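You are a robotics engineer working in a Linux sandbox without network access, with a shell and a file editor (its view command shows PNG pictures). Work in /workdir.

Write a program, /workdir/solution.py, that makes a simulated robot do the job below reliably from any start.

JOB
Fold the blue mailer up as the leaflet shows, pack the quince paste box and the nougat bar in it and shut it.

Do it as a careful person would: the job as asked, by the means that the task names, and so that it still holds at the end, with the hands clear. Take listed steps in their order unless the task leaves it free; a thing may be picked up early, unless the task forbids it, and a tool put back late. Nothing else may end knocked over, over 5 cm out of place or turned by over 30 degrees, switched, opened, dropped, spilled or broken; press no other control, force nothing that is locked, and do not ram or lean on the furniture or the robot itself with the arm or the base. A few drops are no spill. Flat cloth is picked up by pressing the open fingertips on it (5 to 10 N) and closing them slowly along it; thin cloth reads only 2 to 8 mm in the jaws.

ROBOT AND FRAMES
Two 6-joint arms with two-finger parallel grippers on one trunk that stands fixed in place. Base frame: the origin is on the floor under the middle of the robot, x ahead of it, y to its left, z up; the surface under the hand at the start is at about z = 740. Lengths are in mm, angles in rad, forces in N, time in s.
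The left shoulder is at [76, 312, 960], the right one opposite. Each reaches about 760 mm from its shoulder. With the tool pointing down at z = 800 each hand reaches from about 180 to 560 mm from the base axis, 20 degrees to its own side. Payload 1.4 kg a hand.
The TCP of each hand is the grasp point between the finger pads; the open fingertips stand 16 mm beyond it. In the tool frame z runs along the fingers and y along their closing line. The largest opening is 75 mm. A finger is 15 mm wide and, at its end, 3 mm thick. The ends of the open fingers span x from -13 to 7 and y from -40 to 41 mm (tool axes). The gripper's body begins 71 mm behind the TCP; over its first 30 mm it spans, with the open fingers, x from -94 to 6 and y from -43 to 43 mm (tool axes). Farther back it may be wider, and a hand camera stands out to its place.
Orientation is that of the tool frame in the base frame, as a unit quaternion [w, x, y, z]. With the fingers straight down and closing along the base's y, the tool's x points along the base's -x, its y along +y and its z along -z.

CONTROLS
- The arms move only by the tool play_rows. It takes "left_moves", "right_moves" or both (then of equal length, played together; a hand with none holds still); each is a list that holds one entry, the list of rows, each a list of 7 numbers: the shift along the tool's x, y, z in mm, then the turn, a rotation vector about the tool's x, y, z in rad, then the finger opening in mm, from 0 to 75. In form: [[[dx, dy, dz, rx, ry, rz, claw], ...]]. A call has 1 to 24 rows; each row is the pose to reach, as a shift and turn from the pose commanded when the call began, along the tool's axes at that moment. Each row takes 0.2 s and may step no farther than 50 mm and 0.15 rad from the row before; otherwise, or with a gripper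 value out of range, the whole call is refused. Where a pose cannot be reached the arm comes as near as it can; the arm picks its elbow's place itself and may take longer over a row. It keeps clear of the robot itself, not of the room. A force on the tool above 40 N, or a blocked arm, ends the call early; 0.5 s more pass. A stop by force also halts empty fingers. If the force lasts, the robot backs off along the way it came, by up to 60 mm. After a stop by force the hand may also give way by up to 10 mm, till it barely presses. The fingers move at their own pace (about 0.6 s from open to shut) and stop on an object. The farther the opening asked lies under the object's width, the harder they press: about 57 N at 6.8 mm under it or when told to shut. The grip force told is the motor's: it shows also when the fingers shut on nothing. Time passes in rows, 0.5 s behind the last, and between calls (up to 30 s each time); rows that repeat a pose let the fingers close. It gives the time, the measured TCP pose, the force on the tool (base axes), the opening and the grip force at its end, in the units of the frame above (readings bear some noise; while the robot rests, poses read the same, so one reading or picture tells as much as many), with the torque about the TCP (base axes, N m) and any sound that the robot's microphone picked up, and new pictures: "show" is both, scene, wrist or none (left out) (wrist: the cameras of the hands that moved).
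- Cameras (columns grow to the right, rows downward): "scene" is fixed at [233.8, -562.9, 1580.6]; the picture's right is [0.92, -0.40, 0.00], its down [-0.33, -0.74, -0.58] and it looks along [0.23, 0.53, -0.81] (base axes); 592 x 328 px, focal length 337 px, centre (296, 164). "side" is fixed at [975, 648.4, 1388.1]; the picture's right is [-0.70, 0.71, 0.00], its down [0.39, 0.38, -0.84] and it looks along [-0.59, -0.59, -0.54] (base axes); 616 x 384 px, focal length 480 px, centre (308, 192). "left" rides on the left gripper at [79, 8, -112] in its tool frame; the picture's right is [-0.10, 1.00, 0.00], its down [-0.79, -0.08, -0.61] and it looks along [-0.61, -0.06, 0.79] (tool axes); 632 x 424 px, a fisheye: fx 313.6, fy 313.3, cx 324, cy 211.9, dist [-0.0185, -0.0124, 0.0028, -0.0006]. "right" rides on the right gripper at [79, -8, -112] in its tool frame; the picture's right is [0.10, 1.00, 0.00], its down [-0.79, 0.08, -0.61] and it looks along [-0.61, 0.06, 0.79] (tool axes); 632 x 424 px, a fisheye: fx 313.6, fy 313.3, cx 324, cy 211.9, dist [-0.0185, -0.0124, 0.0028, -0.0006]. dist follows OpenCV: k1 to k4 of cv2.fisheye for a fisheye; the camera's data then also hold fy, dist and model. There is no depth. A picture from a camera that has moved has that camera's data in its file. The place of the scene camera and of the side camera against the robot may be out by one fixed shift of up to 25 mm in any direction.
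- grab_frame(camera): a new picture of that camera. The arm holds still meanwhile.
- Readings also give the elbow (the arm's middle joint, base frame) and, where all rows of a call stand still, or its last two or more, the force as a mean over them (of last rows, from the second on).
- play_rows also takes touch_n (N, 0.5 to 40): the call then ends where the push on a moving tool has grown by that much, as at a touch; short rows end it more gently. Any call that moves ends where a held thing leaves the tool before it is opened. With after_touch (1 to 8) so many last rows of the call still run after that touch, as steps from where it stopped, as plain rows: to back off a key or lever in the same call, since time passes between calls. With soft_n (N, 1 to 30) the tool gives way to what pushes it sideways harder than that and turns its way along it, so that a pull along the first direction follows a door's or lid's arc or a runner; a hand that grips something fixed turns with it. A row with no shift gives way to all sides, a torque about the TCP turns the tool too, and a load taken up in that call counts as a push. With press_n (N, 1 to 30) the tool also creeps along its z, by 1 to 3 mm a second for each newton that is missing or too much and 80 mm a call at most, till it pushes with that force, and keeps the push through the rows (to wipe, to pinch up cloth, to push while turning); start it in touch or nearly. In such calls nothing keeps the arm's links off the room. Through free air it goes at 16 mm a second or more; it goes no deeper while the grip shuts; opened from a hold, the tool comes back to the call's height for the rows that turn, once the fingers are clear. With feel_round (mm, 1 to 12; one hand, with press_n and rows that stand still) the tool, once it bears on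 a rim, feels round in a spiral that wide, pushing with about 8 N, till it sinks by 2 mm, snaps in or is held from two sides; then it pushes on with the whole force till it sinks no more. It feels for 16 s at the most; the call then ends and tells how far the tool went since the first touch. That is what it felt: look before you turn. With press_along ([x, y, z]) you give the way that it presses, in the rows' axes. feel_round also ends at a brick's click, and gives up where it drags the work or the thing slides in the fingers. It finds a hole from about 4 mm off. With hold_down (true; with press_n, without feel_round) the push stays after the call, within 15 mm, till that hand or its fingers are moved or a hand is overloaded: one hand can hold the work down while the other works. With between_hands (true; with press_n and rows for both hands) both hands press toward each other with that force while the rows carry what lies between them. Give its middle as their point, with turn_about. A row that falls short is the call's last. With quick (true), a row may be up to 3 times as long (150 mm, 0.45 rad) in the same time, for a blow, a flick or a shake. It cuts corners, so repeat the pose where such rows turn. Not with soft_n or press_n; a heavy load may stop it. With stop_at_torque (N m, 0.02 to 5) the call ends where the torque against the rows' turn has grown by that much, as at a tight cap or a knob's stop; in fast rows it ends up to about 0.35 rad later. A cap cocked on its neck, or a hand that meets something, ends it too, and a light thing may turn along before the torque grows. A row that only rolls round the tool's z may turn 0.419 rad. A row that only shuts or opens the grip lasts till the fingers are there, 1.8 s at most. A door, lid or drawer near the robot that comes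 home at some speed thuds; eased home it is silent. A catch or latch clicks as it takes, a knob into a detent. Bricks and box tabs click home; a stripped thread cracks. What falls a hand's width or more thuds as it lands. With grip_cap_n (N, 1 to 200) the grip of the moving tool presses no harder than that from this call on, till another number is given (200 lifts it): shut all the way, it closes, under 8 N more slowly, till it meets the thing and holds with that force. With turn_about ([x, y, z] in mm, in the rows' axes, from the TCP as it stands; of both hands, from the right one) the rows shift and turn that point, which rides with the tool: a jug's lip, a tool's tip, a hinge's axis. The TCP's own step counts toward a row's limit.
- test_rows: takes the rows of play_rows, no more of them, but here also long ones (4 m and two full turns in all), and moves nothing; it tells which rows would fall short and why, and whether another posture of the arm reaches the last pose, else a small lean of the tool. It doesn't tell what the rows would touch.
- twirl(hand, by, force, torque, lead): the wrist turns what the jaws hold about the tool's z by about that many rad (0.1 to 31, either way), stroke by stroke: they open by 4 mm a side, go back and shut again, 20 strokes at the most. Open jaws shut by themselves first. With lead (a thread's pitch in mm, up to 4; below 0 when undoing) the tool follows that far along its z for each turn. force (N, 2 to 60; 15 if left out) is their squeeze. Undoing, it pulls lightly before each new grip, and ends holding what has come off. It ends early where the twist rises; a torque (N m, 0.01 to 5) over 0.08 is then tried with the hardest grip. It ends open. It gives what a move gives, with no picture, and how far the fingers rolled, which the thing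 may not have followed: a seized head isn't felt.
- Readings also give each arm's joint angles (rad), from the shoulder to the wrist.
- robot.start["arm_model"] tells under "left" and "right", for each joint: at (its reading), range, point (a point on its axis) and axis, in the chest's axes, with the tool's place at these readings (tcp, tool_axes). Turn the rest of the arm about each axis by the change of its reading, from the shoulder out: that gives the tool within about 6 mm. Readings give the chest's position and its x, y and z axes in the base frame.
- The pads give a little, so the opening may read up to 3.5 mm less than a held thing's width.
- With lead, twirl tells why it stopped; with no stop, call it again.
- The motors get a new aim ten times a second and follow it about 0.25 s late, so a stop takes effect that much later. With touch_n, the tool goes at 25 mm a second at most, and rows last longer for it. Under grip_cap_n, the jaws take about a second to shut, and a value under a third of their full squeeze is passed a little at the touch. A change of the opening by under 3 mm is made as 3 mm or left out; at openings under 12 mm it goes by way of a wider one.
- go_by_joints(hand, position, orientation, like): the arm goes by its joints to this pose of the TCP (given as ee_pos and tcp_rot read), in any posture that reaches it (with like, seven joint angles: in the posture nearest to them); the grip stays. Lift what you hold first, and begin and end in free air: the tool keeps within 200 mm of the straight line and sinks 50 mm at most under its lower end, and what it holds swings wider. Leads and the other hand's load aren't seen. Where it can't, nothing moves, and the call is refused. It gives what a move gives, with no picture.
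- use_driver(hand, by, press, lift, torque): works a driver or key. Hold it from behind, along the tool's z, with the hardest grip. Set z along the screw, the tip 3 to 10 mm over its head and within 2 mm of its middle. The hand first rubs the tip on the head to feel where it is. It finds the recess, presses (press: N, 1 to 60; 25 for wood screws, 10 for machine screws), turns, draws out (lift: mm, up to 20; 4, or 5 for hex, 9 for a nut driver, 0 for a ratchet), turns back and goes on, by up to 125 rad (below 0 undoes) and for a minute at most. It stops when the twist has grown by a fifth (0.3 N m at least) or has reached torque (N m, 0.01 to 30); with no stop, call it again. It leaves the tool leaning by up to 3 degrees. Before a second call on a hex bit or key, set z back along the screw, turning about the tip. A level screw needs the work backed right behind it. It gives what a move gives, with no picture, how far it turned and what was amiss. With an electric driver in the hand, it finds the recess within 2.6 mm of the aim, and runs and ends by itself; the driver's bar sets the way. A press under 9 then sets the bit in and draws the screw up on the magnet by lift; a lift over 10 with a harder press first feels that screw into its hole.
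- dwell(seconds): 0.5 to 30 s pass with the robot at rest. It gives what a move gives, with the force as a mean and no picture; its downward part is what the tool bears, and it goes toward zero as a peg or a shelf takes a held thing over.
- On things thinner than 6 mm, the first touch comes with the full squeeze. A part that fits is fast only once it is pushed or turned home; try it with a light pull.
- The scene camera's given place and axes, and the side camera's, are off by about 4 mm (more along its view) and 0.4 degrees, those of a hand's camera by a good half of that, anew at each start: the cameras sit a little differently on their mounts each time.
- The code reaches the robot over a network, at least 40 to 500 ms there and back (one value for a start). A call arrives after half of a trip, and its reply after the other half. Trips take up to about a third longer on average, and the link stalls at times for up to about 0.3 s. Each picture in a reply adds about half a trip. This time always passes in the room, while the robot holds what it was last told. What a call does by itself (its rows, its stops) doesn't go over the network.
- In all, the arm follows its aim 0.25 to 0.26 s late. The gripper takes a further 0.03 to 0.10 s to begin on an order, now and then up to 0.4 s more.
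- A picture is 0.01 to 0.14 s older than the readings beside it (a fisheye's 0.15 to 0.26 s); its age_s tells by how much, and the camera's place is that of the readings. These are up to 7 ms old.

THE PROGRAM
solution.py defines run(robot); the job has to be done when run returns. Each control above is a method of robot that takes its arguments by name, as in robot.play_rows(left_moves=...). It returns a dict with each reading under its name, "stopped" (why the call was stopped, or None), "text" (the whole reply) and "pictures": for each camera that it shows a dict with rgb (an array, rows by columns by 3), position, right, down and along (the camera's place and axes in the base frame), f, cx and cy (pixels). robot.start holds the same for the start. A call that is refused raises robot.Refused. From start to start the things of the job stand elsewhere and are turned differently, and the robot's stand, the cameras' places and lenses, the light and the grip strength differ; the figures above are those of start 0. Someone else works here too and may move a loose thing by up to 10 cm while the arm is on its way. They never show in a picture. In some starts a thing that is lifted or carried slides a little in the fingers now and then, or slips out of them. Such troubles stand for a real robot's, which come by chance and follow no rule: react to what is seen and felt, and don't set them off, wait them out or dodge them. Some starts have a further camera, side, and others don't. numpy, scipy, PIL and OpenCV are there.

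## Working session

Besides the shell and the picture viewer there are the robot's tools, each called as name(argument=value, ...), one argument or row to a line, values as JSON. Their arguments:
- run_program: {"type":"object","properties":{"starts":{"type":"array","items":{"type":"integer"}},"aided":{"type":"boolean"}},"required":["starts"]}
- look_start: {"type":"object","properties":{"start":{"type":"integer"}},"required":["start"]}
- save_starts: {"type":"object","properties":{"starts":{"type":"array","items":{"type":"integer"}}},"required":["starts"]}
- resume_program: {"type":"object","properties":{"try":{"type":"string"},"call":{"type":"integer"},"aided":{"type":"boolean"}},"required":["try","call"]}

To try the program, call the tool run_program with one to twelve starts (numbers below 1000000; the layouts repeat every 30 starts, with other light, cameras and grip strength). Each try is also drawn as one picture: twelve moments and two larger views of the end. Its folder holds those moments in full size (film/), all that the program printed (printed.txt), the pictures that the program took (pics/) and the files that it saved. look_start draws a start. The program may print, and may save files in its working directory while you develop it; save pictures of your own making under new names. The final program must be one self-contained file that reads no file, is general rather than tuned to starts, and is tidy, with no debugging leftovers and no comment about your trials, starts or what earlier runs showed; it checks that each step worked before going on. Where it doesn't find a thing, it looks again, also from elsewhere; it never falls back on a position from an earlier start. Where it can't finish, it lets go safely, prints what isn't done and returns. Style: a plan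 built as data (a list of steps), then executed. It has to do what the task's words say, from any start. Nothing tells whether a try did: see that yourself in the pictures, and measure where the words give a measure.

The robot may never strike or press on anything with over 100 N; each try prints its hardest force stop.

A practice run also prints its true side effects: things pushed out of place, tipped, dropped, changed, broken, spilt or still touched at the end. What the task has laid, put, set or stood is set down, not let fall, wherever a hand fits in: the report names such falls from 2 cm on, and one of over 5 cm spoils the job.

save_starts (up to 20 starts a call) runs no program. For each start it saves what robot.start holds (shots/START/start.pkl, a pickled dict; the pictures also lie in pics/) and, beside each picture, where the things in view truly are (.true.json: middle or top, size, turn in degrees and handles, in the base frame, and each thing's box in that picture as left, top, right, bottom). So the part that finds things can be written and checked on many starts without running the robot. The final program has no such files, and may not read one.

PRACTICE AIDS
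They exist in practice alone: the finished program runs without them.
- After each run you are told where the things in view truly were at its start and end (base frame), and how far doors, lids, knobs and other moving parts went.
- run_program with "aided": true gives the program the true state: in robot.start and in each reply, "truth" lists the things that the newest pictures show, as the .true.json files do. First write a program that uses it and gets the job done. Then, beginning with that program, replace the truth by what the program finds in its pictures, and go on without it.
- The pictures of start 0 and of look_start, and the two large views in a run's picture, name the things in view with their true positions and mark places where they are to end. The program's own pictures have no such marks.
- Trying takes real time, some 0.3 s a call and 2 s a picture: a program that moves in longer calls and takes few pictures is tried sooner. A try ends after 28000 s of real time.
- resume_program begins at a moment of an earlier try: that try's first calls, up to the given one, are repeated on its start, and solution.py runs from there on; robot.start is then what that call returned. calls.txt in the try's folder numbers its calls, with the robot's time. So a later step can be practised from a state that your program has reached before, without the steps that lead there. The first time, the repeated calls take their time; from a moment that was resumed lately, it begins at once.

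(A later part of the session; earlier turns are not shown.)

```bash
cd /workdir && cat dev/sk.py dev/harness.py dev/build.py dev/sh.py dev/lib.py dev/ed.py dev/o.sh
```

```text
SG={'right':1,'left':-1};TIP=(7,0,15.5)
def hp(h,M,p,head,pitch=0,lean=0,tip=TIP):
    s=SG[h]
    return at(ori(M,90+s*(head-90),pitch,s*lean),apply(M,[s*p[0],p[1],p[2]]),(tip[0],s*tip[1],tip[2]))
def hv(h,M,*v): return M[:3,:3]@[SG[h]*v[0],v[1],v[2]]
def up(T,z): return pose(None,[0,0,z])@T
def getM(b): b.grab('scene');return b.M()
def tipM(b,h,M,C=TIP): return apply(inv(M)@b.T[h],(C[0],SG[h]*C[1],C[2]))
def pry(b,h,name,head,p,out,width,pitch=30,cap=14,N=20,top=36):
    M=getM(b)
    s=-np.sign(np.cross([np.cos(rad(head)),np.sin(rad(head)),0],out)[2])
    o=min(75,width+15);mid=np.array(p,float)+np.array(out)*(width/2-2)
    A=lambda z:hp(h,M,mid+[0,0,z],head,pitch,s*np.degrees(2.4/o))
    b.move(h,[dict(T=A(60),o=o),A(20),dict(T=A(7),step=3)],hold=2,grip_cap_n=200);b.settle(h)
    b.move(h,[dict(T=A(1.5),step=2),dict(F=(0,0,-N),n=4)],hold=1)
    b.move(h,dict(F=(0,0,-N),o=0),F=(0,0,-N),hold=6,grip_cap_n=cap)
    w=b.last[h+'_opening'];C=(7,s*w/2,15.5);c=tipM(b,h,M,C)*[SG[h],1,1]
    b.move(h,[hp(h,M,c,head,pitch,-s*a,C) for a in np.linspace(0,top,int(top/3))],F=(0,0,-N),show='wrist');b.rep(f'pry {name} w{w} {c} {b.last[h+"_finger_force"]}',[h],M)
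    b.move(h,[dict(T=b.goal[h],F=(0,0,0),o=75,n=4),up(b.goal[h],30),A(90)],grip_cap_n=200,show='both');b.rep('done')
    return b.ang[name]>5
def hold(b,h,M,p,head=180,pitch=38,lean=0,N=18,z=60):
    A=lambda z:hp(h,M,(p[0],p[1],z),head,pitch,lean)
    b.move(h,[dict(T=A(z),o=0),A(18),dict(T=A(3),step=3),dict(F=(0,0,-5),n=2)],hold=1)
    b.press(h,(0,0,-N*.7));b.rep('hold',[h],M);b.press(h,(0,0,-N));b.rep('hold',[h],M)
def release(b,h,z=40):
    b.press(h,(0,0,-3));T=b.goal[h]=b.T[h]
    b.move(h,[dict(T=T,F=(0,0,0)),dict(T=up(T,10),step=4),dict(T=up(T,z),step=25)])
def park(b,h,M,z=150): b.move(h,hp(h,M,(230,-60,z),130,30))
def lowest(T,o): return apply(T,[[x,s*(o/2+t),15.5] for x in(-4,7) for s in(1,-1) for t in(0,3)])[:,2].min()-740
def rest(T,o,z): return up(T,z-lowest(T,o))
def foldF(b,M,dwell=10):
    h='right';o=26;C=(1,o/2,15.5);x=65
    def W(a,lean,o,back=0,pitch=25,r=40): return hp(h,M,(x,-59-r*np.cos(rad(a))-back*np.sin(rad(a)),1.5+r*np.sin(rad(a))-back*np.cos(rad(a))),180,pitch,-lean,(1,o/2,15.5))
    def FF(a,ft,fr=0): c,s=np.cos(rad(a)),np.sin(rad(a));return hv(h,M,0,fr*c+ft*s,-fr*s+ft*c)
    A=lambda y,z:rest(hp(h,M,(x,y,0),180,10,-38,C),o,z)
    b.move(h,[dict(T=A(-140,50),o=o),A(-135,20),dict(T=A(-128,8),step=3)],hold=2,grip_cap_n=200);say(tipM(b,h,M,C),lowest(b.T[h],o))
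    b.move(h,dict(T=A(-114,3.5),step=3),hold=1,show='wrist');b.rep(f'in {tipM(b,h,M,C)}',[h],M)
    for a,lean,r,back,fr in[(20,38,53,9,1),(35,38,50,6,1),(55,36,42,2,0)]:
        b.move(h,W(a,lean,o,back,a/2.2,r),step=4,F=FF(a,3.5,fr));b.rep(f'a{a} {tipM(b,h,M,C)}',[h],M)
    b.move(h,[dict(T=W(55,35,3,1.5),o=3,n=3),dict(o=0,F=(0,0,0),n=4)],F=FF(55,3),grip_cap_n=30,show='wrist');b.rep('pinch',[h],M)
    last=55
    for a in(75,100,126):
        b.move(h,[W(u,90-u,3,1.5,min(38,u/2.2)) for u in np.linspace(last,a,6)[1:]],show='wrist');last=a;b.rep(f'a{a}',[h],M)
    b.move(h,dict(T=W(130,-30,20,1.5,38,46),o=20,n=4),F=FF(130,4),grip_cap_n=200);b.rep('open',[h],M)
    b.move(h,W(143,-30,20,1.5,38,50),step=3,F=FF(140,5),show='both');b.rep('end',[h],M)
    b.take(b.r.dwell(seconds=dwell))
    b.move(h,[W(a,l,20,1.5,30,50) for a,l in[(125,-20),(110,-10),(90,5),(70,15)]],step=8,show='wrist');b.rep('back')
    b.move(h,up(b.goal[h],50),show='both');b.rep('off')
def foldB(b,M,dwell=10,top=142):
    h='right';o=30;C=(1,-o/2,15.5);Y=192
    A=lambda x,z:rest(hp(h,M,(x,Y,0),90,5,54,C),o,z)
    b.move(h,[dict(T=hp(h,M,(220,0,130),110,30,20),o=o),A(190,70),A(160,20),dict(T=A(147,8),step=3)],hold=2,grip_cap_n=200)
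    b.move(h,dict(T=A(130,2.5),step=3),hold=1,show='wrist');b.rep(f'in {tipM(b,h,M,C)}',[h],M)
    def W(a,x=100,o=3,d=None):
        phi=np.interp(a,[0,10,30,70],[-5,0,8,20]);w=np.interp(a,[4,12,25,45,70,100,125,148],[35,28,20,15,8,-3,-18,-35])
        W=M@pose(None,[0,-(np.interp(a,[87,112],[0,20]) if d is None else d),0])@panel_poses({'B':a,'L':np.interp(a,[0,12,100,135],[0,6,6,-1]) if d is None else -1,'rW':w})['rW']
        return at(ori(W,90,-phi,90),apply(W,[x,Y,0]),(1,-o/2,15.5))
    def FF(a,ft,fr=0): c,s=np.cos(rad(a)),np.sin(rad(a));return hv(h,M,0,-fr*c-ft*s,-fr*s+ft*c)
    b.move(h,[W(0,122,o),W(2,108,o),dict(T=W(4,97,14),o=14,n=3),dict(T=W(4),o=0,n=6)],step=3,hold=1,show='wrist',F=hv(h,M,-1,0,1),grip_cap_n=14);b.rep('slot',[h],M);last=4
    for a in(30,65,87):
        b.move(h,[dict(T=W(u),F=FF(u,2)) for u in np.linspace(last,a,8)[1:]],show='wrist');b.rep('up',[h],M);last=a
    assert b.ang['B']>70
    b.move(h,[dict(F=FF(87,2)+(0,0,-7),n=3)],F=FF(87,2),grip_cap_n=25,show='both');b.rep('pinch',[h],M)
    release(b,'left',15);b.move('left',[pose(None,hv('left',M,*v))@b.goal['left'] for v in((40,12,25),(160,12,70))],show='scene');b.rep('left out',[h],M);last=87
    for a in(100,115,130,top):
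        b.move(h,[dict(T=W(u),F=hv(h,M,0,-np.interp(u,[100,120],[2,0]),-np.interp(u,[100,125],[7,3]))) for u in np.linspace(last,a,5)[1:]],show='both');last=a;b.rep(f'a{a}',[h],M)
    b.take(b.r.dwell(seconds=dwell))
    b.move(h,[dict(T=W(u,d=20),F=(0,0,-3)) for u in np.linspace(last,94,12)[1:]],show='both');b.rep('back',[h],M)
    b.move(h,[dict(o=40,n=3),W(88,d=20),W(88,d=20)@pose(None,[0,0,-100])],show='both');b.rep('off')

def onF(h,M,a,pitch=15,r=35,x=40): return hp(h,M,(x,-59-r*np.cos(rad(a)),1.5+r*np.sin(rad(a))),180,pitch,a-90,(1,0,15.5))
def gripF(b,h,M,a,pitch=15,x=40):
    b.move(h,[dict(T=up(onF(h,M,a,pitch,90,x),30),o=30),onF(h,M,a,pitch,80,x),dict(T=onF(h,M,a,pitch,35,x),step=8)],hold=1,grip_cap_n=200)
    b.move(h,dict(o=0,n=4),show='wrist');b.rep('gripF',[h],M)
def swingF(b,h,M,a0,a1,pitch=15,N=4,x=40):
    b.move(h,[onF(h,M,a,pitch,35,x) for a in np.linspace(a0,a1,int(abs(a1-a0)/5)+2)],F=(0,0,-N),hold=1,show='both');b.rep(f'swing {a1}',[h],M)
def carry(b,h,M,x,y,yaw):
    N=pose(rz(rad(yaw)),[x,y,740]);G=inv(M)@b.goal[h]
    b.move(h,[between(M,N,u)@G for u in np.linspace(0,1,12)],step=10,hold=1,show='scene');b.rep('carry',[h],N);return N
def letgo(b,h,o=30,back=50):
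    T=b.goal[h];b.move(h,[dict(T=T,F=(0,0,0),n=2),dict(o=o,n=3),dict(T=T@pose(None,[0,0,-back]),step=10)],F=b.push[h])

def hq(h,M,p,az,tilt,roll,tip=(1,0,15.5)):
    s=SG[h];R=M[:3,:3]@rz(rad(90+s*(az+180-90)))@ry(-rad(tilt))@DOWN@rz(rad(s*roll))
    return at(R,apply(M,[s*p[0],p[1],p[2]]),(tip[0],s*tip[1],tip[2]))
def ears(b,h,M,dwell=5):
    o0=(-25,54,-58);o1=(-32,44,-20)
    b.move(h,[dict(T=hq(h,M,(200,100,70),*o0),o=0),hq(h,M,(175,108,32),*o0),dict(T=hq(h,M,(137,104,32),*o0),step=10)],show='wrist');b.rep('behind',[h],M)
    P=[(135,74,32,30,o0),(132,46,32,45,(-38,48,-58)),(118,28,30,65,(-40,45,-50)),(95,24,28,100,(-36,44,-35)),(75,30,27,125,o1),(62,38,27,150,o1)]
    for x,y,z,a,o in P:
        b.move(h,hq(h,M,(x,y,z),*o),F=hv(h,M,-np.sin(rad(a)),-np.cos(rad(a)),0),step=8,hold=1,show='wrist');b.rep('be',[h],M)
    b.take(b.r.dwell(seconds=dwell))
    b.move(h,[hq(h,M,p[:3],*p[4]) for p in P[4:1:-1]]+[hq(h,M,(150,0,85),-20,40,-20)],step=12,show='both');b.rep('off')
def earF(b,h,M,dwell=5):
    o=(-30,45,0)
    b.move(h,[dict(T=hq(h,M,(165,-40,90),*o),o=0),hq(h,M,(140,-95,80),*o),dict(T=hq(h,M,(140,-95,27),*o),step=12)],show='wrist');b.rep('behind',[h],M)
    for x,y,a,az in[(139,-45,20,-30),(128,-28,50,-15),(100,-28,90,0),(78,-30,120,5),(64,-37,150,10)]:
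        b.move(h,hq(h,M,(x,y,27),az,43,0),F=hv(h,M,-np.sin(rad(a)),np.cos(rad(a)),0),step=8,hold=1,show='wrist');b.rep('fe',[h],M)
    b.take(b.r.dwell(seconds=dwell))
    b.move(h,[hq(h,M,(80,-30,27),5,43,0),hq(h,M,(125,-30,30),5,43,0),hq(h,M,(170,-20,85),5,43,0)],step=12,show='both');b.rep('off')
def wall(b,h,M,y=-8,PI=25):
    def P(x,z,lean,o=0,pitch=PI,**k): return dict(T=hp(h,M,(x,y,z),90,pitch,lean,(4,o/2+1.5,15.5)),o=o,**k)
    def A(psi,lean,r=108): return dict(P(98.3+r*np.cos(rad(psi)),1.5+r*np.sin(rad(psi)),lean,0,np.interp(psi,[0,60],[15,PI])),F=hv(h,M,-np.sin(rad(psi)),0,np.cos(rad(psi)))*.7)
    b.move(h,[P(245,70,54,0,15),P(240,25,54,0,15),dict(P(232,10,54,0,15),step=4)],hold=1,grip_cap_n=200)
    b.move(h,P(208,6,54,0,15),step=4,hold=1,show='wrist');b.rep('under',[h],M)
    b.move(h,[A(*a) for a in((8,54,108),(20,54,104),(33,52,98),(45,50,92),(58,44,84),(70,38,79),(83,30,77),(91,25,77))],step=8,show='both');b.rep(f'up',[h],M);assert b.ang[h[0]+'O']>70
    for x,z,l,o,F in((91,79,22,15,(-1,0,-2)),(86,73,22,30,(-.5,0,-4.5)),(81,66,20,34,(-1,0,-5)),(72,60,15,38,(-2,0,-3.5)),(66,50,10,38,(-1.5,0,-3)),(65,40,5,36,(-1,0,-3)),(66,28,0,34,(0,0,-2)),(66,15,0,34,(0,0,-1))):
        b.move(h,P(x,z,l,o,F=hv(h,M,*F),n=3),step=4,hold=1,show='wrist');b.rep('roll',[h],M)
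    b.move(h,[dict(T=onW(h,M,y,17,PI),o=9,n=5),dict(o=0)],hold=2,show='wrist');b.rep('pinch',[h],M)
    for N in (8,16,22,28):
        r=b.press(h,(0,0,-N),show='wrist',grip_cap_n=14);b.rep(f'press {N} {b.last[h+"_finger_force"]}',[h],M)
        if 'click' in r['text']: break
    b.move(h,[dict(T=onW(h,M,y,20,PI),n=4)],hold=1,show='wrist');b.rep('ease',[h],M)
    b.move(h,[dict(o=40,n=3),onW(h,M,-30,110)]);b.grab('scene',h);b.rep('off')
def onW(h,M,y=0,z=30,pitch=25): return hp(h,M,(94.8,y,z),90,pitch,0,(4,0,15.5))
def gripW(b,h,M,y=0,z=30,pitch=25,N=8):
    b.move(h,[dict(T=onW(h,M,y-25,95,pitch),o=40),dict(T=onW(h,M,y,z,pitch),step=12)],hold=1,grip_cap_n=200)
    b.move(h,[dict(o=0,n=4),dict(F=(0,0,-N),n=3)]);b.rep('gripW',[h],M)
def restore(b,h,M):
    o=(-20,35,0)
    b.move(h,[dict(T=hq(h,M,(90,-95,85),*o),o=0),dict(T=hq(h,M,(85,-90,38),*o),step=12)])
    b.move(h,hq(h,M,(85,-63,38),*o),F=hv(h,M,0,2,0),step=6,hold=3,show='both');b.rep('pushF',[h],M)
    b.move(h,[hq(h,M,(85,-80,40),*o),hq(h,M,(100,-85,95),*o)],show='both');b.rep('off')
    o=(5,55,90)
    b.move(h,[hq(h,M,(190,0,100),0,50,45),hq(h,M,(190,115,60),*o),hq(h,M,(85,115,34),*o)])
    b.move(h,hq(h,M,(82,66,34),*o),F=hv(h,M,0,-2,0),step=6,hold=3,show='both');b.rep('pushB',[h],M)
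    b.move(h,[dict(T=hq(h,M,(85,100,36),*o),step=6),dict(T=hq(h,M,(190,100,70),*o),step=25)],show='both');b.rep('off')

def restoreB(b,h,M):
    o=(0,50,0)
    b.move(h,[dict(T=hq(h,M,(175,30,125),*o),o=0),hq(h,M,(175,125,125),*o),hq(h,M,(122,125,125),*o)])
    b.move(h,hq(h,M,(122,45,125),*o),step=8,hold=3,show='both');b.rep('pushB',[h],M)
    b.move(h,[dict(T=hq(h,M,(122,90,125),*o),step=8),dict(T=hq(h,M,(175,90,125),*o),step=25),hq(h,M,(200,20,125),*o)],show='both');b.rep('off')

def thing(b,name):
    b.grab('scene');t=[t for t in b.log[-1]['truth'] if t['name'].startswith(name)][0];return pose(rz(rad(t['yaw'])),[*t['centre'][:2],740])
def over(b,h,P,z,pitch=0):
    c=[at(ori(P,hd,pitch),apply(P,[0,0,z]),(1,0,15.5)) for hd in(0,180)];return max(c,key=lambda T:b.joints(h,T)[1])
def pick(b,h,P):
    b.move(h,[dict(T=over(b,h,P,120),o=75),over(b,h,P,35)],hold=1);b.move(h,[dict(T=over(b,h,P,4),step=6)],hold=1);b.move(h,dict(o=0,n=8),grip_cap_n=8);b.rep('pick',[h]);b.move(h,over(b,h,P,100))
def place(b,h,P):
    b.move(h,[over(b,h,P,100),over(b,h,P,25),dict(T=over(b,h,P,3),step=5),dict(o=75,n=5),dict(T=over(b,h,P,150),step=25)]);b.rep('placed',[h])
def offW(b,h,M):
    b.move(h,[dict(F=(0,0,0),n=2),dict(o=40,n=3),onW(h,M,-30,100,30)],F=b.push[h]);b.move(h,hp(h,M,(200,-40,130),110,30))
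def pack(b,h,name,M,z):
    pick(b,h,thing(b,name));w=b.last[h+'_opening'];A=lambda z:hp(h,M,(15,-4,z),180,0,0,(1,0,15.5))
    b.move(h,[hp(h,M,(310,80,100),180),hp(h,M,(260,-40,100),180),hp(h,M,(60,-35,90),180),A(90)],step=20,hold=2,show='both');b.rep('over',[h],M)
    b.move(h,[A(z+15),dict(T=A(z+3),step=4)],step=10,hold=1,show='both');b.rep('down',[h],M)
    b.move(h,[dict(o=w+12,n=5),A(90),hp(h,M,(120,-30,110),180)],step=15,show='both');b.rep('off',[h],M)
def wing(b,h,M,dwell=10,z=128):
    def W(w,az,o,f=0,r=32): return dict(T=hq(h,M,(87+r*np.cos(rad(w)),59-r*np.sin(rad(w)),z),az,55,0,(1,SG[h]*0,15.5))@pose(None,[0,SG[h]*o/2,0]),o=o,F=hv(h,M,-np.sin(rad(w)),-np.cos(rad(w)),0)*f)
    b.move(h,[dict(T=hq(h,M,(200,20,z+10),-10,55,0),o=50),hq(h,M,(175,59,z),0,55,0),dict(T=W(0,0,0)['T'],step=10)],hold=1,show='wrist',grip_cap_n=200)
    b.move(h,dict(o=0,n=6),grip_cap_n=25);b.rep('pinch',[h],M)
    for a in((25,-27,0),(50,-53,0),(75,-78,0),(95,-70,40,2.5),(125,-60,40,2.5),(150,-55,40,2.5)):
        b.move(h,dict(W(*a),n=3),step=8,hold=1,show='both');b.rep('wing',[h],M)
    b.take(b.r.dwell(seconds=dwell))
    b.move(h,[W(120,-60,40),W(85,-65,50),W(85,-65,50,0,80),hq(h,M,(190,-50,z+20),-30,45,0)],step=12,show='both');b.rep('off')
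def offF(b,h,M):
    letgo(b,h,30,50);b.move(h,hp(h,M,(130,-90,130),170,15));b.move(h,at(aim(-20*SIDE[h],20),(330,260*SIDE[h],880)))

def onT(h,M,L,t,lean,o=3,r=33,pitch=-15,x=0):
    W=M@panel_poses({'B':90,'L':L,'T':t})['T'];p=apply(inv(M)@W,[x,236.4+r,0]);return hp(h,M,p,0,pitch,lean,(1,o/2,15.5))
def lid(b,M):
    h='right';g='left'
    b.move(g,[dict(T=hq(g,M,(180,60,90),10,40,45),o=0),hq(g,M,(130,110,45),35,55,90),hq(g,M,(12,95,30),40,58,90),dict(T=hq(g,M,(10,68,28),40,58,90),step=5)],hold=1,show='both');b.rep('backstop',[g],M)
    def S(L,t,lean,o,N,r=33): return dict(T=onT(h,M,L,t,lean,max(o,3),r),o=o,F=hv(h,M,0,np.sin(rad(L)),-np.cos(rad(L)))*N)
    T=onT(h,M,0,0,35,0)
    b.move(h,[dict(T=T@pose(None,[0,0,-70]),o=60),dict(T=T,step=10)],hold=1,show='both');b.rep('at flap',[h],M)
    b.move(h,[dict(S(0,35,35,0,3),n=6)],hold=1,show='both',grip_cap_n=25);b.rep('pinch',[h],M)
    for a in((0,50,55,0,3),(-6,75,72,0,3),(-12,100,90,0,4),(-10,104,75,35,6),(0,115,65,45,6),(30,115,65,45,6),(45,115,65,45,6),(55,115,65,0,6),(66,112,63,0,6)):
        b.move(h,[dict(S(*a),n=4)],step=8,hold=1,show='both');b.rep(f'{a}',[h,g],M)
def track(b,h,steps,tag,M,gain=.7):
    for s in steps:
        b.move(h,s,step=6,F=b.push[h],show='both')
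        b.bias[h]=b.bias[h]+gain*(b.joints(h,b.goal[h])[0]-b.joints(h,b.T[h])[0]);b.rep(tag,[h],M)
def onT2(h,M,L,t,lean,o,r=35,pitch=-10):
    W=M@panel_poses({'B':90,'L':L,'T':t})['T'];p=apply(inv(M)@W,[0,236.4+r,0]);return hp(h,M,p,0,pitch,lean,(1,-o/2,15.5))
def onL(h,M,L,s,lean,o,pitch=-10):
    W=M@panel_poses({'B':90,'L':L})['L'];p=apply(inv(M)@W,[0,122+s,0]);return hp(h,M,p,0,pitch,lean,(1,o/2,15.5))


# ================= dev harness (not part of the final program)
import pickle, base64, zlib, traceback, sys, time
np.set_printoptions(precision=1, suppress=True, linewidth=170)
LONG={'F':'front','B':'back','L':'lid','T':'flap'}
for _s in HANDS: LONG.update({_s[0]+k:_s+' '+v for k,v in dict(fe='front ear',be='back ear',O='outer wall',T='wall top',I='inner wall',W='wing').items()})
SHORT={v:k for k,v in LONG.items()}
TRUE={'front wall':'front','back wall':'back','tuck flap':'flap','left lid wing':'left wing','right lid wing':'right wing'}
OUT=[];LOG=[];CK={};D=dict(n=0,ang={},M=None,told={},items={},tilt=0,verbose=False)
def fm(v,d=0): return '('+','.join(f'{x:.{d}f}'.replace('-0','0') if abs(x)<.5 and not d else f'{x:.{d}f}' for x in v)+')'
def print(*a): OUT.append(f"{D['n']} "+' '.join(str(x) for x in a))
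def take_truth(r):
    tr=r.get('truth',[]);m=[t for t in tr if t['name']=='blue mailer']
    for t in tr:
        if t['name'][0] in 'qn': D['items'][t['name']]=t
    parts={TRUE.get(t['name'][12:],t['name'][12:]):t for t in tr if 'now' in t}
    for k,t in parts.items(): D['ang'][k]=t['now']
    if not m: return
    m=m[0];a=m['yaw'];c=np.array(m['centre']);num=a*3600;den=3600
    for k,t in parts.items():
        if 'ear' in k or 'wing' in k: continue
        w=PANELS[k][2]
        for p in(t['pivot'],t['centre']):
            d=np.array(p)-c;e=wrapped(np.degrees(np.arctan2(d[1],d[0])-np.arctan2(w[1],w[0]))-a)
            if abs(e)<2: num+=(d[0]**2+d[1]**2)*(a+e);den+=d[0]**2+d[1]**2
    D['M']=np.array([c[0],c[1],num/den]);D['tilt']=m['tilt']
    for k,kid,sg in(('back','back ear',1),('front','front ear',-1),('lid','wing',1)):
        for h in HANDS:
            if k not in parts and f'{h} {kid}' in parts:
                x=rz(-a)@parts[f'{h} {kid}']['axis']*-SIGN[h]*sg
                D['ang'][k]=(np.degrees(np.arctan2(x[2],x[1]*sg))+90)%360-90-(D['ang'].get('back',0) if k=='lid' else 0)
def changes():
    c={k:v for k,v in D['ang'].items() if abs(v-D['told'].get(k,0))>1.9};D['told'].update(c)
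    return ' '.join(f'{SHORT[k]}{v:.0f}' for k,v in c.items())+(f" tilt{D['tilt']:.0f}" if D['tilt']>1 else '')
def plain(x):
    if isinstance(x,Item): return ('ITEM',x.name)
    if isinstance(x,Mailer): return ('MAILER',x.M,dict(x.folds))
    if isinstance(x,dict): return {plain(k):plain(v) for k,v in x.items()}
    if isinstance(x,(list,set)): return type(x)(plain(v) for v in x)
    return x
def unplain(x):
    if isinstance(x,tuple) and x and isinstance(x[0],str) and x[0]=='ITEM': return QUINCE if x[1][0]=='q' else NOUGAT
    if isinstance(x,tuple) and x and isinstance(x[0],str) and x[0]=='MAILER': return Mailer(x[1],x[2])
    if isinstance(x,dict): return {unplain(k):unplain(v) for k,v in x.items()}
    if isinstance(x,(list,set)): return type(x)(unplain(v) for v in x)
    return x
class Spy:
    def __init__(s,robot): s.r=robot;s.start=robot.start;s.Refused=robot.Refused
    def __getattr__(s,name):
        def f(**kw):
            if name=='play_rows' and D['verbose']: kw['show']=D['verbose']
            r=getattr(s.r,name)(**kw);D['n']+=1;D['t']=r.get('t',D.get('t',0));take_truth(r)
            e={k:v for k,v in r.items() if k not in('pictures','text','truth')}
            e['pictures']={c:{k:v for k,v in p.items() if k!='rgb'} for c,p in r.get('pictures',{}).items()}
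            e.update(n=D['n'],true=(D['M'],dict(D['ang'])),items=dict(D['items']));LOG.append(e)
            for k in r:
                if any(w in k for w in('leant','heard','stopped in')): print('  !',k,str(r[k])[:40])
            return r
        return f
def wrap(cls,name,after):
    old=getattr(cls,name)
    def new(self,*a,**k):
        r=old(self,*a,**k);after(self,r,*a,**k);return r
    setattr(cls,name,new)
def after_call(rig,r,*a,**k):
    LOG[-1].update(T={h:x.T for h,x in rig.arms.items()},cam={h:x.camera(x.q,x.error) for h,x in rig.arms.items() if x.mount is not None},belief=plain(D['job'].mailer))
def after_move(rig,r,ways,*a,**k):
    if 'room' in D: print('  ROOM',*D.pop('room'))
    LOG[-1]['rows']=D.pop('rows')
    if D['verbose'] and D['M'] is not None:
        M=on_table(*D['M']);o=[]
        for h in ways:
            x=rig.arms[h];s=Side(h,M);p=s.tip_of(x.T)
            o.append(f"{h[0]}{fm(p)} e{fm(p-s.tip_of(x.goal))} F{fm(np.array(LOG[-1].get(h+'_mean force',LOG[-1][h+'_contact_force']))@M[:3,:3]*[SIGN[h],1,1])} o{x.opening:.0f}")
        print('  ',*o,'|',fm(D['M']),changes())
def after_look(job,r,*a,**k):
    LOG[-1]['belief']=LOG[max(-2,-len(LOG))]['belief']=plain(job.mailer)
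    if D['M'] is None: return
    e=spot(job.mailer.M)-D['M'];e[2]=wrapped(e[2]);bad={SHORT[k]:f'{job.mailer.folds[k]:.0f}/{v:.0f}' for k,v in D['ang'].items() if abs(job.mailer.folds[k]-v)>(3 if D['verbose'] else 6)}
    if D['verbose'] or bad or abs(e).max()>2.5: print('   look err',fm(e,1),*[k+v for k,v in bad.items()],'|',changes())
def after_spot(job,r,item,*a,**k):
    t=D['items'].get(item.name)
    if not r: print('   no',item.name[:6])
    elif t:
        e=spot(job.items[item])-[*t['centre'][:2],t['yaw']];e[2]=wrapped(2*e[2])/2
        if abs(e).max()>3.5 or D['verbose']: print('  ',item.name[:6],'err',fm(e))
def after_cmd(arm,C,T,push):
    r=room(arm.hand,T)
    if r<D.get('room',(4,))[0]: D['room']=(round(r),arm.hand,fm(np.degrees(ik(arm.hand,T)[0])),fm(T[:3,3]))
    D.setdefault('rows',[]).append((arm.hand,T,arm.grip))
wrap(Arm,'command_for',after_cmd)
wrap(Rig,'call',after_call);wrap(Rig,'move_all',after_move);wrap(Job,'look',after_look);wrap(Job,'spot_item',after_spot)
wrap(Job,'sight_blank',lambda job,r,h:r or print('   bad sighting',h))
def run(robot):
    cfg=pickle.loads(zlib.decompress(base64.b64decode(CONFIG)));job=D['job']=Job(Spy(robot));t0=time.time()
    try:
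        if cfg['state']:
            st=cfg['state'];job.__dict__.update(unplain(st['job']));D.update(st['D'])
            for h in HANDS: job.arms[h].__dict__.update(st['arms'][h])
        for i in range(cfg['first'],min(cfg['last']+1,len(PLAN))+1):
            CK[i]=dict(job=plain({k:v for k,v in job.__dict__.items() if k not in('rig','arms')}),arms={h:dict(a.__dict__) for h,a in job.arms.items()},D=plain({k:D[k] for k in('n','ang','M','told','items')}))
            if i>cfg['last'] or i==len(PLAN): print('END');break
            D['verbose']=cfg['show'] if i in cfg['verbose'] else False
            ok=carry_out(job,PLAN[i]);extra=''
            if PLAN[i][1] is calibrate and ok:
                m=job.fit_arms();extra=f'misfit {np.median(m):.1f} {m.max():.1f} err '+(fm(wrapped(spot(job.mailer.M)-D['M']),1) if D['M'] is not None else '')
            print(f'[{i}]',PLAN[i][1].__name__,'' if ok else 'FAILED',changes() if D['M'] is not None else '',extra)
            if not ok: break
    except Exception:
        print('CRASH',traceback.format_exc()[-900:])
    finally:
        print(f"t={D.get('t',0):.0f} real={time.time()-t0:.0f}")
        pickle.dump(LOG,open('log.pkl','wb'));pickle.dump(CK,open('ck.pkl','wb'));open('out.txt','w').write('\n'.join(OUT)+'\n')
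"""build.py final | build.py [from=RUN:STEP] [first=N] [last=N] [v=A-B] [show=wrist|both] [x=extra.py]"""
import sys,glob,pickle,base64,zlib
src=''.join(open(f).read() for f in sorted(glob.glob('/workdir/src/[a-z]_*.py')))
if sys.argv[1:]!=['final']:
    a=dict(x.split('=') for x in sys.argv[1:]);cfg=dict(state=None,first=0,last=int(a.get('last',99)),verbose=(),show=a.get('show','wrist'))
    if 'v' in a: lo,_,hi=a['v'].partition('-');cfg['verbose']=range(int(lo),int(hi or lo)+1)
    if 'from' in a:
        r,s=map(int,a['from'].split(':'));d=glob.glob(f'/workdir/runs/{r:03d}_*')[0];cfg['state']=pickle.load(open(d+'/ck.pkl','rb'))[s];cfg['first']=int(a.get('first',s))
        print('resume',d.split('/')[-1],'call',cfg['state']['D']['n'])
    src+=open('/workdir/dev/harness.py').read()+(open(a['x']).read() if 'x' in a else '')+f'\nCONFIG={base64.b64encode(zlib.compress(pickle.dumps(cfg)))!r}\n'
compile(src,'solution.py','exec');open('/workdir/solution.py','w').write(src)
# sh.py run cols scale [cam[:from-to,..]]... [crop=l,t,r,b] [o=belief|true]
from lib import *
a=sys.argv[1:];L={e['n']:e for e in load(int(a[0]))};ims=[];crop=None;ov=None
for sp in a[3:]:
    if sp.startswith('crop='): crop=list(map(int,sp[5:].split(','))) if sp[5:] else None;continue
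    if sp.startswith('o='): ov=sp[2:];continue
    cs,_,r=sp.partition(':');idx=[]
    for part in (r or '0-9999').split(','):
        lo,_,hi=part.partition('-');idx+=[i for i in L if int(lo)<=i<=int(hi or lo)]
    for i in idx:
        for c,p in L[i]['pictures'].items():
            if c==cs or (cs=='w' and c in HANDS):
                e=L[i];v=View(p,e['cam'].get(c,camera_pose(p)))
                m=None if not ov else Mailer(*e['belief'][1:]) if ov[0]=='b' else Mailer(on_table(*e['true'][0])).folded(e['true'][1])
                im=overlay(v,m)
                if crop: im=im[crop[1]:crop[3],crop[0]:crop[2]]
                k=float(a[2]);im=cv2.resize(im,None,fx=k,fy=k,interpolation=cv2.INTER_CUBIC if k>1 else cv2.INTER_AREA)
                cv2.putText(im,f'{i}{c[:2]}',(2,14),0,.5,(255,0,0),2);ims.append(im)
tile(ims,int(a[1]));print(len(ims))
import sys,glob,json,pickle,os,time
from PIL import Image
for _f in sorted(glob.glob('/workdir/src/[a-z]_*.py')): exec(compile(open(_f).read(),_f,'exec'))
np.set_printoptions(precision=1,suppress=True,linewidth=170)
TP=json.load(open('/workdir/dev/true_pose.json'))
def truepose(s): x,y,a=TP[s%30];return on_table(x,y,np.degrees(a))
def rundir(n): return sorted(glob.glob('/workdir/runs/*'))[n] if n<0 else glob.glob(f'/workdir/runs/{n:03d}_*')[0]
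def load(n,pics=True):
    d=rundir(n);log=pickle.load(open(d+'/log.pkl','rb'))
    fs={c:sorted(glob.glob(f'{d}/pics/*_{c}.png')) for c in('left','right','scene','side')}
    for c in fs: fs[c]=fs[c][len(fs[c])-sum(c in e['pictures'] for e in log):]
    for e in log if pics else ():
        for c,p in e['pictures'].items():
            p['rgb']=cv2.imdecode(p['jpg'],1)[...,::-1] if 'jpg' in p else np.array(Image.open(fs[c].pop(0)).convert('RGB'))
    return log
def tile(ims,cols,scale=1,out='/workdir/dev/m.png'):
    h=max(i.shape[0] for i in ims);w=max(i.shape[1] for i in ims)
    W=np.zeros((h*((len(ims)+cols-1)//cols),w*cols,3),np.uint8)
    for i,im in enumerate(ims): W[i//cols*h:i//cols*h+im.shape[0],i%cols*w:i%cols*w+im.shape[1]]=im
    if scale!=1: W=cv2.resize(W,None,fx=scale,fy=scale,interpolation=cv2.INTER_AREA if scale<1 else cv2.INTER_CUBIC)
    Image.fromarray(W).save(out)
LONG={'F':'front','B':'back','L':'lid','T':'flap'}
for _s in HANDS: LONG.update({_s[0]+k:_s+' '+v for k,v in dict(fe='front ear',be='back ear',O='outer wall',T='wall top',I='inner wall',W='wing').items()})
SHORT={v:k for k,v in LONG.items()}
def overlay(v,m,tag='',reach=3):
    im=((v.rgb/255.)**.8*255).astype(np.uint8).copy()
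    if m is not None:
        fr=m.frames()
        for p in expected_edges(v,fr)[2]: cv2.circle(im,tuple(np.round(p).astype(int).tolist()),1,(255,0,0),-1)
        e=find_edges(v,fr,reach)
        for p in e.pixel-e.offset[:,None]*e.normal: cv2.circle(im,tuple(np.round(p).astype(int).tolist()),1,(0,255,0),-1)
    if v.dist is not None: im=im[::-1,::-1].copy()
    cv2.putText(im,tag,(2,16),0,.6,(255,0,0),2);return im
if os.path.exists('/workdir/dev/m.png'): os.remove('/workdir/dev/m.png')
import glob
def sub(f,*pairs):
    """sub('b', old, new, (from, upto), new, ...)"""
    f=glob.glob(f'/workdir/src/{f}_*.py')[0] if len(f)==1 else f
    s=open(f).read()
    for a,b in zip(pairs[::2],pairs[1::2]):
        if isinstance(a,tuple): i=s.index(a[0]);j=s.index(a[1],i+1) if a[1] else len(s);s=s[:i]+b+s[j:]
        else: assert s.count(a)==1,(f,a,s.count(a));s=s.replace(a,b)
    open(f,'w').write(s)
#!/bin/bash
# o.sh N : print out.txt of the last N runs
for d in $(ls -d /workdir/runs/* | tail -${1:-1}); do echo "== $(basename $d)"; cat $d/out.txt; done
```

```bash
cd /workdir/dev && ./o.sh 1 && cat geo.py e15.py e16.py e17.py
```

```text
== 055_start12
54 [0] calibrate   misfit 1.6 3.6 err (4.7,3.8,0.5)
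75    quince err (4,2,1)
75    nougat err (9,0,-1)
75 [1] find_items   
78    quince err (2,4,1)
81    quince err (2,4,1)
93 [2] set_aside   
96    nougat err (12,2,-1)
99    nougat err (12,2,-1)
109    nougat err (14,3,-1)
111 [3] set_aside   
114    look err (4.3,4.6,0.4) | 
118    look err (4.6,4.1,0.4) | 
127    look err (4.0,2.8,0.6) | 
131    look err (5.4,2.8,0.7) | 
140    look err (4.6,2.5,0.5) | 
144    look err (5.4,2.1,0.1) | 
153    look err (5.4,3.5,0.5) | 
157    look err (5.5,2.8,0.2) | 
166    look err (5.3,3.1,0.5) | 
170    look err (5.8,1.9,0.4) | 
179    look err (5.5,3.2,0.5) | 
183    look err (5.0,2.8,0.4) | 
192    look err (5.4,3.1,0.5) | 
196    look err (5.3,2.9,0.4) | 
205    look err (5.4,3.6,0.5) | 
209    look err (5.4,3.0,0.4) | 
218    look err (5.5,2.6,0.4) | 
222    look err (5.6,2.5,0.4) | 
231    look err (5.6,3.3,0.4) | 
231 [4] lay_out   
300 [5] calibrate   misfit 2.2 4.0 err (5.3,2.7,0.4)
303    look err (5.3,2.9,0.4) | 
304    r(-29,-93,37) e(6,-5,-6) F(2,1,0) o75 | (375,-46,-132) 
307    look err (5.2,2.7,0.5) | 
308    r(-52,-84,7) e(3,3,-3) F(0,0,1) o75 | (375,-46,-132) 
309    r(-52,-88,7) e(3,-1,-2) F(0,1,-1) o75 | (375,-46,-132) 
310    r(-53,-85,8) e(2,2,-2) F(0,0,-2) o75 | (375,-46,-132) 
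311    r(-56,-85,6) e(-1,1,2) F(3,1,23) o75 | (375,-46,-132) 
312    r(-57,-85,7) e(-2,0,3) F(3,0,23) o69 | (374,-45,-132) 
313    r(-57,-82,17) e(0,1,-1) F(1,-3,20) o68 | (374,-45,-132) F16
314    r(-57,-79,26) e(0,-1,0) F(2,-3,21) o66 | (374,-45,-132) F32
315    r(-57,-76,29) e(0,-1,-3) F(1,-1,20) o52 | (375,-46,-132) F13
316    r(-57,-59,15) e(-1,8,-22) F(-2,0,14) o5 | (375,-46,-132) 
318    r(-56,-75,46) e(0,-9,9) F(1,-2,19) o73 | (375,-45,-132) 
319    r(-56,-75,39) e(1,-1,-6) F(0,0,-0) o75 | (374,-45,-132) 
320    r(-28,-18,69) e(-1,4,-3) F(0,0,-2) o75 | (374,-45,-132) 
321    r(26,27,100) e(1,2,-2) F(0,0,-1) o75 | (374,-45,-132) 
322    r(179,126,264) e(4,-1,4) F(-1,0,-1) o0 | (374,-45,-132) 
326    look err (6.4,3.1,0.4) | 
326 start the front wall: the front wall has not come up
326 [6] pry_front FAILED  
326 t=668 real=678
from common import *
exec(open('/workdir/dev/card.py').read())
from scipy.spatial import cKDTree, ConvexHull
rad=np.radians;DOWN=np.diag([-1.0,1,-1])
def ori(M,head,pitch=0,lean=0): return M[:3,:3]@rz(rad(head))@rx(rad(lean))@ry(-rad(pitch))@DOWN
def at(R,p,tip=(0,0,16)): return pose(R,np.asarray(p,float)-R@np.asarray(tip,float))
MC=pose(rz(-np.pi/2),[420,0,740]);I4=pose()
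def box(x0,x1,y0,y1,z0,z1): return np.array([[x,y,z] for x in(x0,x1) for y in(y0,y1) for z in(z0,z1)],float)
def cyl(a,b,r,n=10):
    a=np.array(a,float);b=np.array(b,float);d=unit(b-a);u=unit(np.cross(d,[.3,.5,.8]));v=np.cross(d,u)
    return np.array([p+r*(np.cos(t)*u+np.sin(t)*v) for p in(a,b) for t in np.arange(n)*2*np.pi/n])
SEC=[(15.5,-4,3),(0,-22,6),(-20,-45,12),(-37,-70,17),(-48,-95,20),(-71,-95,20)]
def hand_parts(h,o):
    P=[]
    for s in(1,-1):
        for (z0,x0,t0),(z1,x1,t1) in zip(SEC,SEC[1:]):
            P.append((('f+' if s>0 else 'f-')+('tip' if z0>10 else ''),np.array([[x,s*(o/2+y),z] for z,xa,t in((z0,x0,t0),(z1,x1,t1)) for x in(xa,7) for y in(0,t)],float)))
    P+=[('body',box(-94,6,-43,43,-101,-71)),('motor',cyl([-44,0,-101],[-44,0,-200],33)),('cam',box(62,100,-25,25,-140,-98)),('stalk',cyl([-20,0,-130],[79,0,-130],8))]
    return P
def surf(V,step=4):
    H=ConvexHull(V,qhull_options='QJ');out=[]
    for t in H.simplices:
        a,b,c=V[t];n=int(max(np.linalg.norm(a-b),np.linalg.norm(a-c),np.linalg.norm(b-c))/step)+1
        i,j=np.meshgrid(np.arange(n+1),np.arange(n+1));k=i+j<=n
        out.append(a+np.outer(i[k]/n,b-a)+np.outer(j[k]/n,c-a))
    p=np.vstack(out);return p[np.unique(np.round(p/step*1.5),axis=0,return_index=True)[1]]
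_c={}
def hand_pts(o):
    o=round(o)
    if o not in _c:
        d={}
        for n,V in hand_parts('right',o): d.setdefault(n,[]).append(np.vstack([V,surf(V,2.5 if n[0]=='f' else 5)]))
        _c[o]={n:np.vstack(v) for n,v in d.items()}
    return _c[o]
def arm_parts(h,T):
    q,mg=ik(h,T);P,A,_=chain(h,q)
    return q,mg,[('upper',cyl(P[1],P[2],38)),('elbow',cyl(P[2]-A[2]*50,P[2]+A[2]*50,45)),('fore',cyl(P[2]+unit(np.cross(P[3]-P[2],A[2]))*45,P[3],33)),('w3',cyl(P[3]-A[3]*45,P[3]+A[3]*45,33)),('w4',cyl(P[4]-A[4]*88,P[4]+A[4]*30,36))]
def poly_dist(p,poly):
    poly=np.array(poly,float);a=poly;b=np.roll(poly,-1,0);d=b-a
    w=p[:,None,:2]-a;t=np.clip((w*d).sum(-1)/(d*d).sum(-1),0,1);e=np.linalg.norm(w-t[...,None]*d,axis=-1).min(1)
    ins=(((a[:,1]>p[:,1:2])!=(b[:,1]>p[:,1:2]))&(p[:,:1]<a[:,0]+d[:,0]*(p[:,1:2]-a[:,1])/np.where(d[:,1]==0,1e-9,d[:,1]))).sum(1)%2==1
    return np.where(ins,-e,e)
def check(hands,folds,M=MC,lim=6,tag=''):
    """hands: {h:(T in base frame,o)}"""
    PP=panel_poses(folds);s=tag;allp={}
    for h,(T,o) in hands.items():
        q,mg,ap=arm_parts(h,T);pts={n:apply(T,p) for n,p in hand_pts(o).items()};pts.update({n:surf(V,12) for n,V in ap})
        s+=f' {h[0].upper()} q{np.degrees(q).round().astype(int).tolist()} m{np.degrees(mg):.0f}'
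        for n,p in pts.items():
            if p[:,2].min()-740<lim*(1 if n[0]=='f' and n!='fore' else 3): s+=f' {n}/table:{p[:,2].min()-740:.0f}'
            if n!='upper':
                d=np.linalg.norm(np.maximum(0,np.maximum([-80,-400,800]-p,p-[160,400,860])),axis=1).min()
                if d<25: s+=f' {n}/PLATFORM:{d:.0f}'
            for k,(_,_,_,poly) in PANELS.items():
                l=apply(inv(M@PP[k]),p);near=abs(l[:,2]-1.5)<lim+1.5
                if near.any():
                    e=poly_dist(l[near],poly);d=np.hypot(np.maximum(e,0),np.maximum(abs(l[near,2]-1.5)-1.5,0))
                    if d.min()<lim: s+=f' {n}/{k}:'+(f'{d.min():.0f}' if d.min()>0 else f'X{-e[d==0].min():.0f}')
        d=cKDTree(np.vstack([pts['fore'],pts['w3'],pts['upper']])).query(pts['cam'])[0].min()
        if d<20: s+=f' cam/ARM:{d:.0f}'
        allp[h]=np.vstack([p[::3] for p in pts.values()])
    if len(allp)==2: s+=f' || {cKDTree(allp["left"]).query(allp["right"])[0].min():.0f}'
    print(s)
def draw(hands,folds,M=MC,views=((-90,0),(0,0),(-60,35)),size=330,span=520):
    PP=panel_poses(folds);tris=[]
    for k,(_,_,_,poly) in PANELS.items():
        V=apply(PP[k],[(x,y,1.5) for x,y in poly]);c=V.mean(0)
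        tris+=[(np.array([c,a,b]),(70,130,220) if k[-1] not in'eW' else (70,190,220)) for a,b in zip(V,np.roll(V,-1,0))]
    for h,(T,o) in hands.items():
        for n,V in [(n,apply(T,V)) for n,V in hand_parts(h,o)]+arm_parts(h,T)[2]:
            V=apply(inv(M),V);tris+=[(V[t],(200,90,80) if h=='right' else (90,180,90)) for t in ConvexHull(V,qhull_options='QJ').simplices]
    ims=[]
    for az,el in views:
        e=rz(rad(az))@ry(-rad(el));im=np.full((size,size,3),255,np.uint8);zb=np.full((size,size),-1e9)
        for t,col in tris:
            n=np.cross(t[1]-t[0],t[2]-t[0]);ln=np.linalg.norm(n)
            if ln<1e-6: continue
            p=(t-[0,0,110])@e;u=np.c_[p[:,1],-p[:,2]]*size/span+size/2
            A=np.c_[u,np.ones(3)];m=np.zeros((size,size),np.uint8);cv2.fillConvexPoly(m,np.round(u*16).astype(np.int32),1,shift=4);yy,xx=np.nonzero(m)
            z=np.clip(np.c_[xx,yy,xx*0+1]@np.linalg.lstsq(A,p[:,0],rcond=1e-4)[0],p[:,0].min(),p[:,0].max());k=z>zb[yy,xx]
            zb[yy[k],xx[k]]=z[k];im[yy[k],xx[k]]=np.array(col)*(.5+.5*abs(n@unit([.3,-.5,.8]))/ln)
        ims.append(im)
    return ims
SG={'right':1,'left':-1}
def hp(h,M,p,head,pitch=0,lean=0,tip=(7,0,15.5)):
    s=SG[h];return at(ori(M,90+s*(head-90),pitch,s*lean),apply(M,[s*p[0],p[1],p[2]]),(tip[0],s*tip[1],tip[2]))
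HB=np.vstack([V for n,V in hand_parts('right',8) if n[0]!='f']+[cyl([-44,0,-150],[-44,0,-151],33)])
def score(h,T):
    """joint margin deg, table clearance, platform clearance"""
    q,mg,ap=arm_parts(h,T);p=np.vstack([apply(T,HB),ap[3][1],ap[4][1]])
    return int(np.degrees(mg)),int(p[:,2].min()-740),int(np.linalg.norm(np.maximum(0,np.maximum([-80,-400,800]-p,p-[160,400,860])),axis=1).min())
def sc1(h,T): a,b,c=score(h,T);return min(a,b/1.2,c/1.5)
def hq(h,M,p,az,tilt,roll,tip=(1,0,15.5)):
    """hand leans by tilt toward azimuth az; roll 0: camera below"""
    s=SG[h];R=M[:3,:3]@rz(rad(90+s*(az+180-90)))@ry(-rad(tilt))@DOWN@rz(rad(s*roll))
    return at(R,apply(M,[s*p[0],p[1],p[2]]),(tip[0],s*tip[1],tip[2]))
_d={}
def clear(T,o,folds,M,skip=()):
    if o not in _d: _d[o]=np.vstack([p[::2] for p in hand_pts(o).values()])
    best=(40,'');PP=panel_poses(folds)
    for k,(_,_,_,poly) in PANELS.items():
        if k in skip: continue
        l=apply(inv(M@PP[k])@T,_d[o]);lo=np.min(poly,0)-best[0];hi=np.max(poly,0)+best[0]
        near=(abs(l[:,2]-1.5)<best[0]+1.5)&(l[:,:2]>lo).all(1)&(l[:,:2]<hi).all(1)
        if near.any(): best=min(best,(int(np.hypot(np.maximum(poly_dist(l[near],poly),0),np.maximum(abs(l[near,2]-1.5)-1.5,0)).min()),k))
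    return best
def swept(T,o,folds,M,k):
    """range of fold angles of panel k that the hand occupies"""
    _,pt,way,poly=PANELS[k];l=apply(inv(M@panel_poses({**folds,k:0})[k])@T,np.vstack(list(hand_pts(o).values())))-[*pt,1.5]
    w=np.array(way,float);u=l[:,:2]@w;r=np.hypot(u,l[:,2]);f=l[:,:2]+np.outer(r-u,w)+pt
    a=(np.degrees(np.arctan2(l[:,2],u))+120)%360-120;m=poly_dist(f,poly)<0
    return (int(a[m].min()),int(a[m].max())) if m.any() else None
BOX=dict(F=89,B=89,**{s+k:a for s in'lr' for k,a in dict(fe=90,be=90,O=90,T=82,I=98).items()})
def clear2(h,T,o,folds,M,skip=()):
    """clearance of hand and wrist to the card"""
    if o not in _d: _d[o]=np.vstack([p[::2] for p in hand_pts(o).values()])
    ap=arm_parts(h,T)[2];pts=np.vstack([apply(T,_d[o])]+[V[:10]*(1-u)+V[10:]*u for n,V in ap[2:] for u in np.linspace(0,1,9)])
    best=(40,'');PP=panel_poses(folds)
    for k,(_,_,_,poly) in PANELS.items():
        if k in skip: continue
        l=apply(inv(M@PP[k]),pts);lo=np.min(poly,0)-best[0];hi=np.max(poly,0)+best[0]
        near=(abs(l[:,2]-1.5)<best[0]+1.5)&(l[:,:2]>lo).all(1)&(l[:,:2]<hi).all(1)
        if near.any(): best=min(best,(int(np.hypot(np.maximum(poly_dist(l[near],poly),0),np.maximum(abs(l[near,2]-1.5)-1.5,0)).min()),k))
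    return f'{best[0]}{best[1]}'
def exp(b):
    h='left';M=getM(b);y=-8;PI=25
    def P(x,z,lean,o=0,pitch=PI,**k): return dict(T=hp(h,M,(x,y,z),90,pitch,lean,(4,o/2+1.5,15.5)),o=o,**k)
    for x,z,l,o,F in((91,79,22,15,(-1,0,-2)),(86,73,22,30,(-.5,0,-4.5)),(81,66,20,34,(-1,0,-5)),(72,60,15,38,(-2,0,-3.5)),(66,50,10,38,(-1.5,0,-3)),(65,40,5,36,(-1,0,-3)),(66,28,0,34,(0,0,-2)),(66,15,0,34,(0,0,-1))):
        b.move(h,P(x,z,l,o,F=hv(h,M,*F),n=3),step=4,hold=1,show='wrist');b.rep('roll',[h],M)
    b.move(h,[dict(T=onW(h,M,y,17,PI),o=9,n=5),dict(o=0)],hold=2,show='wrist');b.rep('pinch',[h],M)
    for N in (8,16,22,28):
        r=b.press(h,(0,0,-N),show='wrist',grip_cap_n=14);b.rep(f'press {N} {b.last[h+"_finger_force"]}',[h],M)
        if 'click' in r['text']: break
    b.move(h,[dict(T=onW(h,M,y,20,PI),n=4)],hold=1,show='wrist');b.rep('ease',[h],M)
    b.move(h,[dict(o=40,n=3),onW(h,M,-30,110)]);b.grab('scene',h);b.rep('off')
def exp(b):
    M=getM(b);wing(b,'left',M);offF(b,'right',M)
    M=getM(b);h='left';gripF(b,h,M,89,33,60);b.move(h,dict(F=(0,0,-10),n=3))
    wing(b,'right',getM(b));b.move('right',at(aim(20,30),(330,-260,900)))
    b.move(h,dict(F=(0,0,-2),n=3),F=(0,0,-10));M=carry(b,h,getM(b),465,20,-53);offF(b,h,M)
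    lid(b,getM(b))
def exp(b):
    h='right';g='left';M=getM(b)
    def U(L,s,lean,o,fy,fz): return dict(T=onL(h,M,L,s,lean,o),o=o,F=hv(h,M,0,fy,-fz))
    b.bias[h]*=0
    track(b,h,[U(*a) for a in((64,84,40,42,2,5),(70,84,33,42,2,5),(75,84,22,42,1.5,5),(77,84,8,42,1,5),(78,84,3,70,0,4),(84,84,3,70,0,5),(90,84,3,70,0,6),(90,84,3,70,0,12))],'shut',M);b.bias[h]*=0
    b.move(h,up(b.goal[h],50),step=8,show='both');b.rep('off',[h],M);b.move(g,hq(g,M,(100,120,70),35,55,90));b.take(b.r.dwell(seconds=30));b.grab('scene',h);b.rep()
```

```bash
cd /workdir/dev && ls -t | head -20 && tail -n 20 g6.py g7.py g8.py | cut -c1-260
```

```text
harness.py
ed.py
v7.py
v6.py
v5.py
lib.py
o.sh
sh.py
build.py
v4.py
items.pkl
v3.py
v2.py
v1.py
ov2.py
ov.py
e17.py
sk.py
e16.py
g8.py
==> g6.py <==
from geo import *
import itertools
h='left'
def clr(h,T,o,folds,M,skip=('base',)):
    q,mg,ap=arm_parts(h,T);p=np.vstack([surf(V,14) for n,V in ap[3:]]);best=clear(T,o,folds,M,skip);PP=panel_poses(folds)
    for k in('L','T','lW','rW'):
        l=apply(inv(M@PP[k]),p);best=min(best,(int(np.hypot(np.maximum(poly_dist(l,PANELS[k][3]),0),abs(l[:,2]-1.5)).min()),'w'+k))
    return best
if __name__=='__main__':
  M=pose(rz(rad(-102)),[413,100,740]);R=[]
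  for x,y,(hd,pi),l in itertools.product((60,78),(-30,-18),((180,25),(180,35),(165,30),(195,30),(10,-10),(10,-22),(25,-10),(25,-22),(40,-10)),(-10,0,10)):
    T=hp(h,M,(x,y,3),hd,pi,l);s=score(h,T)[0]
    if s>8: R.append((clr(h,T,0,dict(F=88,B=93,L=8,lfe=-10,lI=20),M,('base','lO')),s,x,y,hd,pi,l))
  for r in sorted(R,reverse=True)[:14]: print(r)

==> g7.py <==
from geo import *
BOX=dict(F=89,B=89,**{s+k:a for s in'lr' for k,a in dict(fe=90,be=90,O=90,T=82,I=98,W=88).items()})
def onT(h,M,L,t,lean,pitch=0,x=0,r=33,o=3):
    W=M@panel_poses({'B':89,'L':L,'T':t})['T'];p=apply(inv(M)@W,[x,236.4+r,0]);return hp(h,M,p,0,pitch,lean,(1,o/2,15.5))
if __name__=='__main__':
  h='right'
  for yaw in(-110,-90,-70,-50):
    for cx,cy in((410,0),(440,-60),(440,60),(480,0)):
        M=pose(rz(rad(yaw)),[cx,cy,740])
        print(yaw,cx,cy,*[f'| p{p}:'+','.join(str(int(sc1(h,onT(h,M,L,t,l,p)))) for L,t,l in((0,0,0),(0,65,65),(20,100,65),(66,112,65))) for p in(-30,-15,0,15)])
  M=pose(rz(rad(-90)),[410,0,740]);print(inv(M)@onT(h,M,0,90,90,o=30))

==> g8.py <==
from geo import *
from g7 import onT
h='right'
for c in((430,-20,-60),(460,0,-55),(470,20,-50)):
  M=pose(rz(rad(c[2])),[*c[:2],740]);print([score(h,onT(h,M,L,t,l,-15)) for L,t,l in((0,0,35),(0,35,35),(-5,98,98),(-5,98,110),(67,112,65))],score('left',hq('left',M,(10,68,28),40,58,90)))
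print(hq(h,I4,(0,0,0),0,55,0)[:3,1])
```

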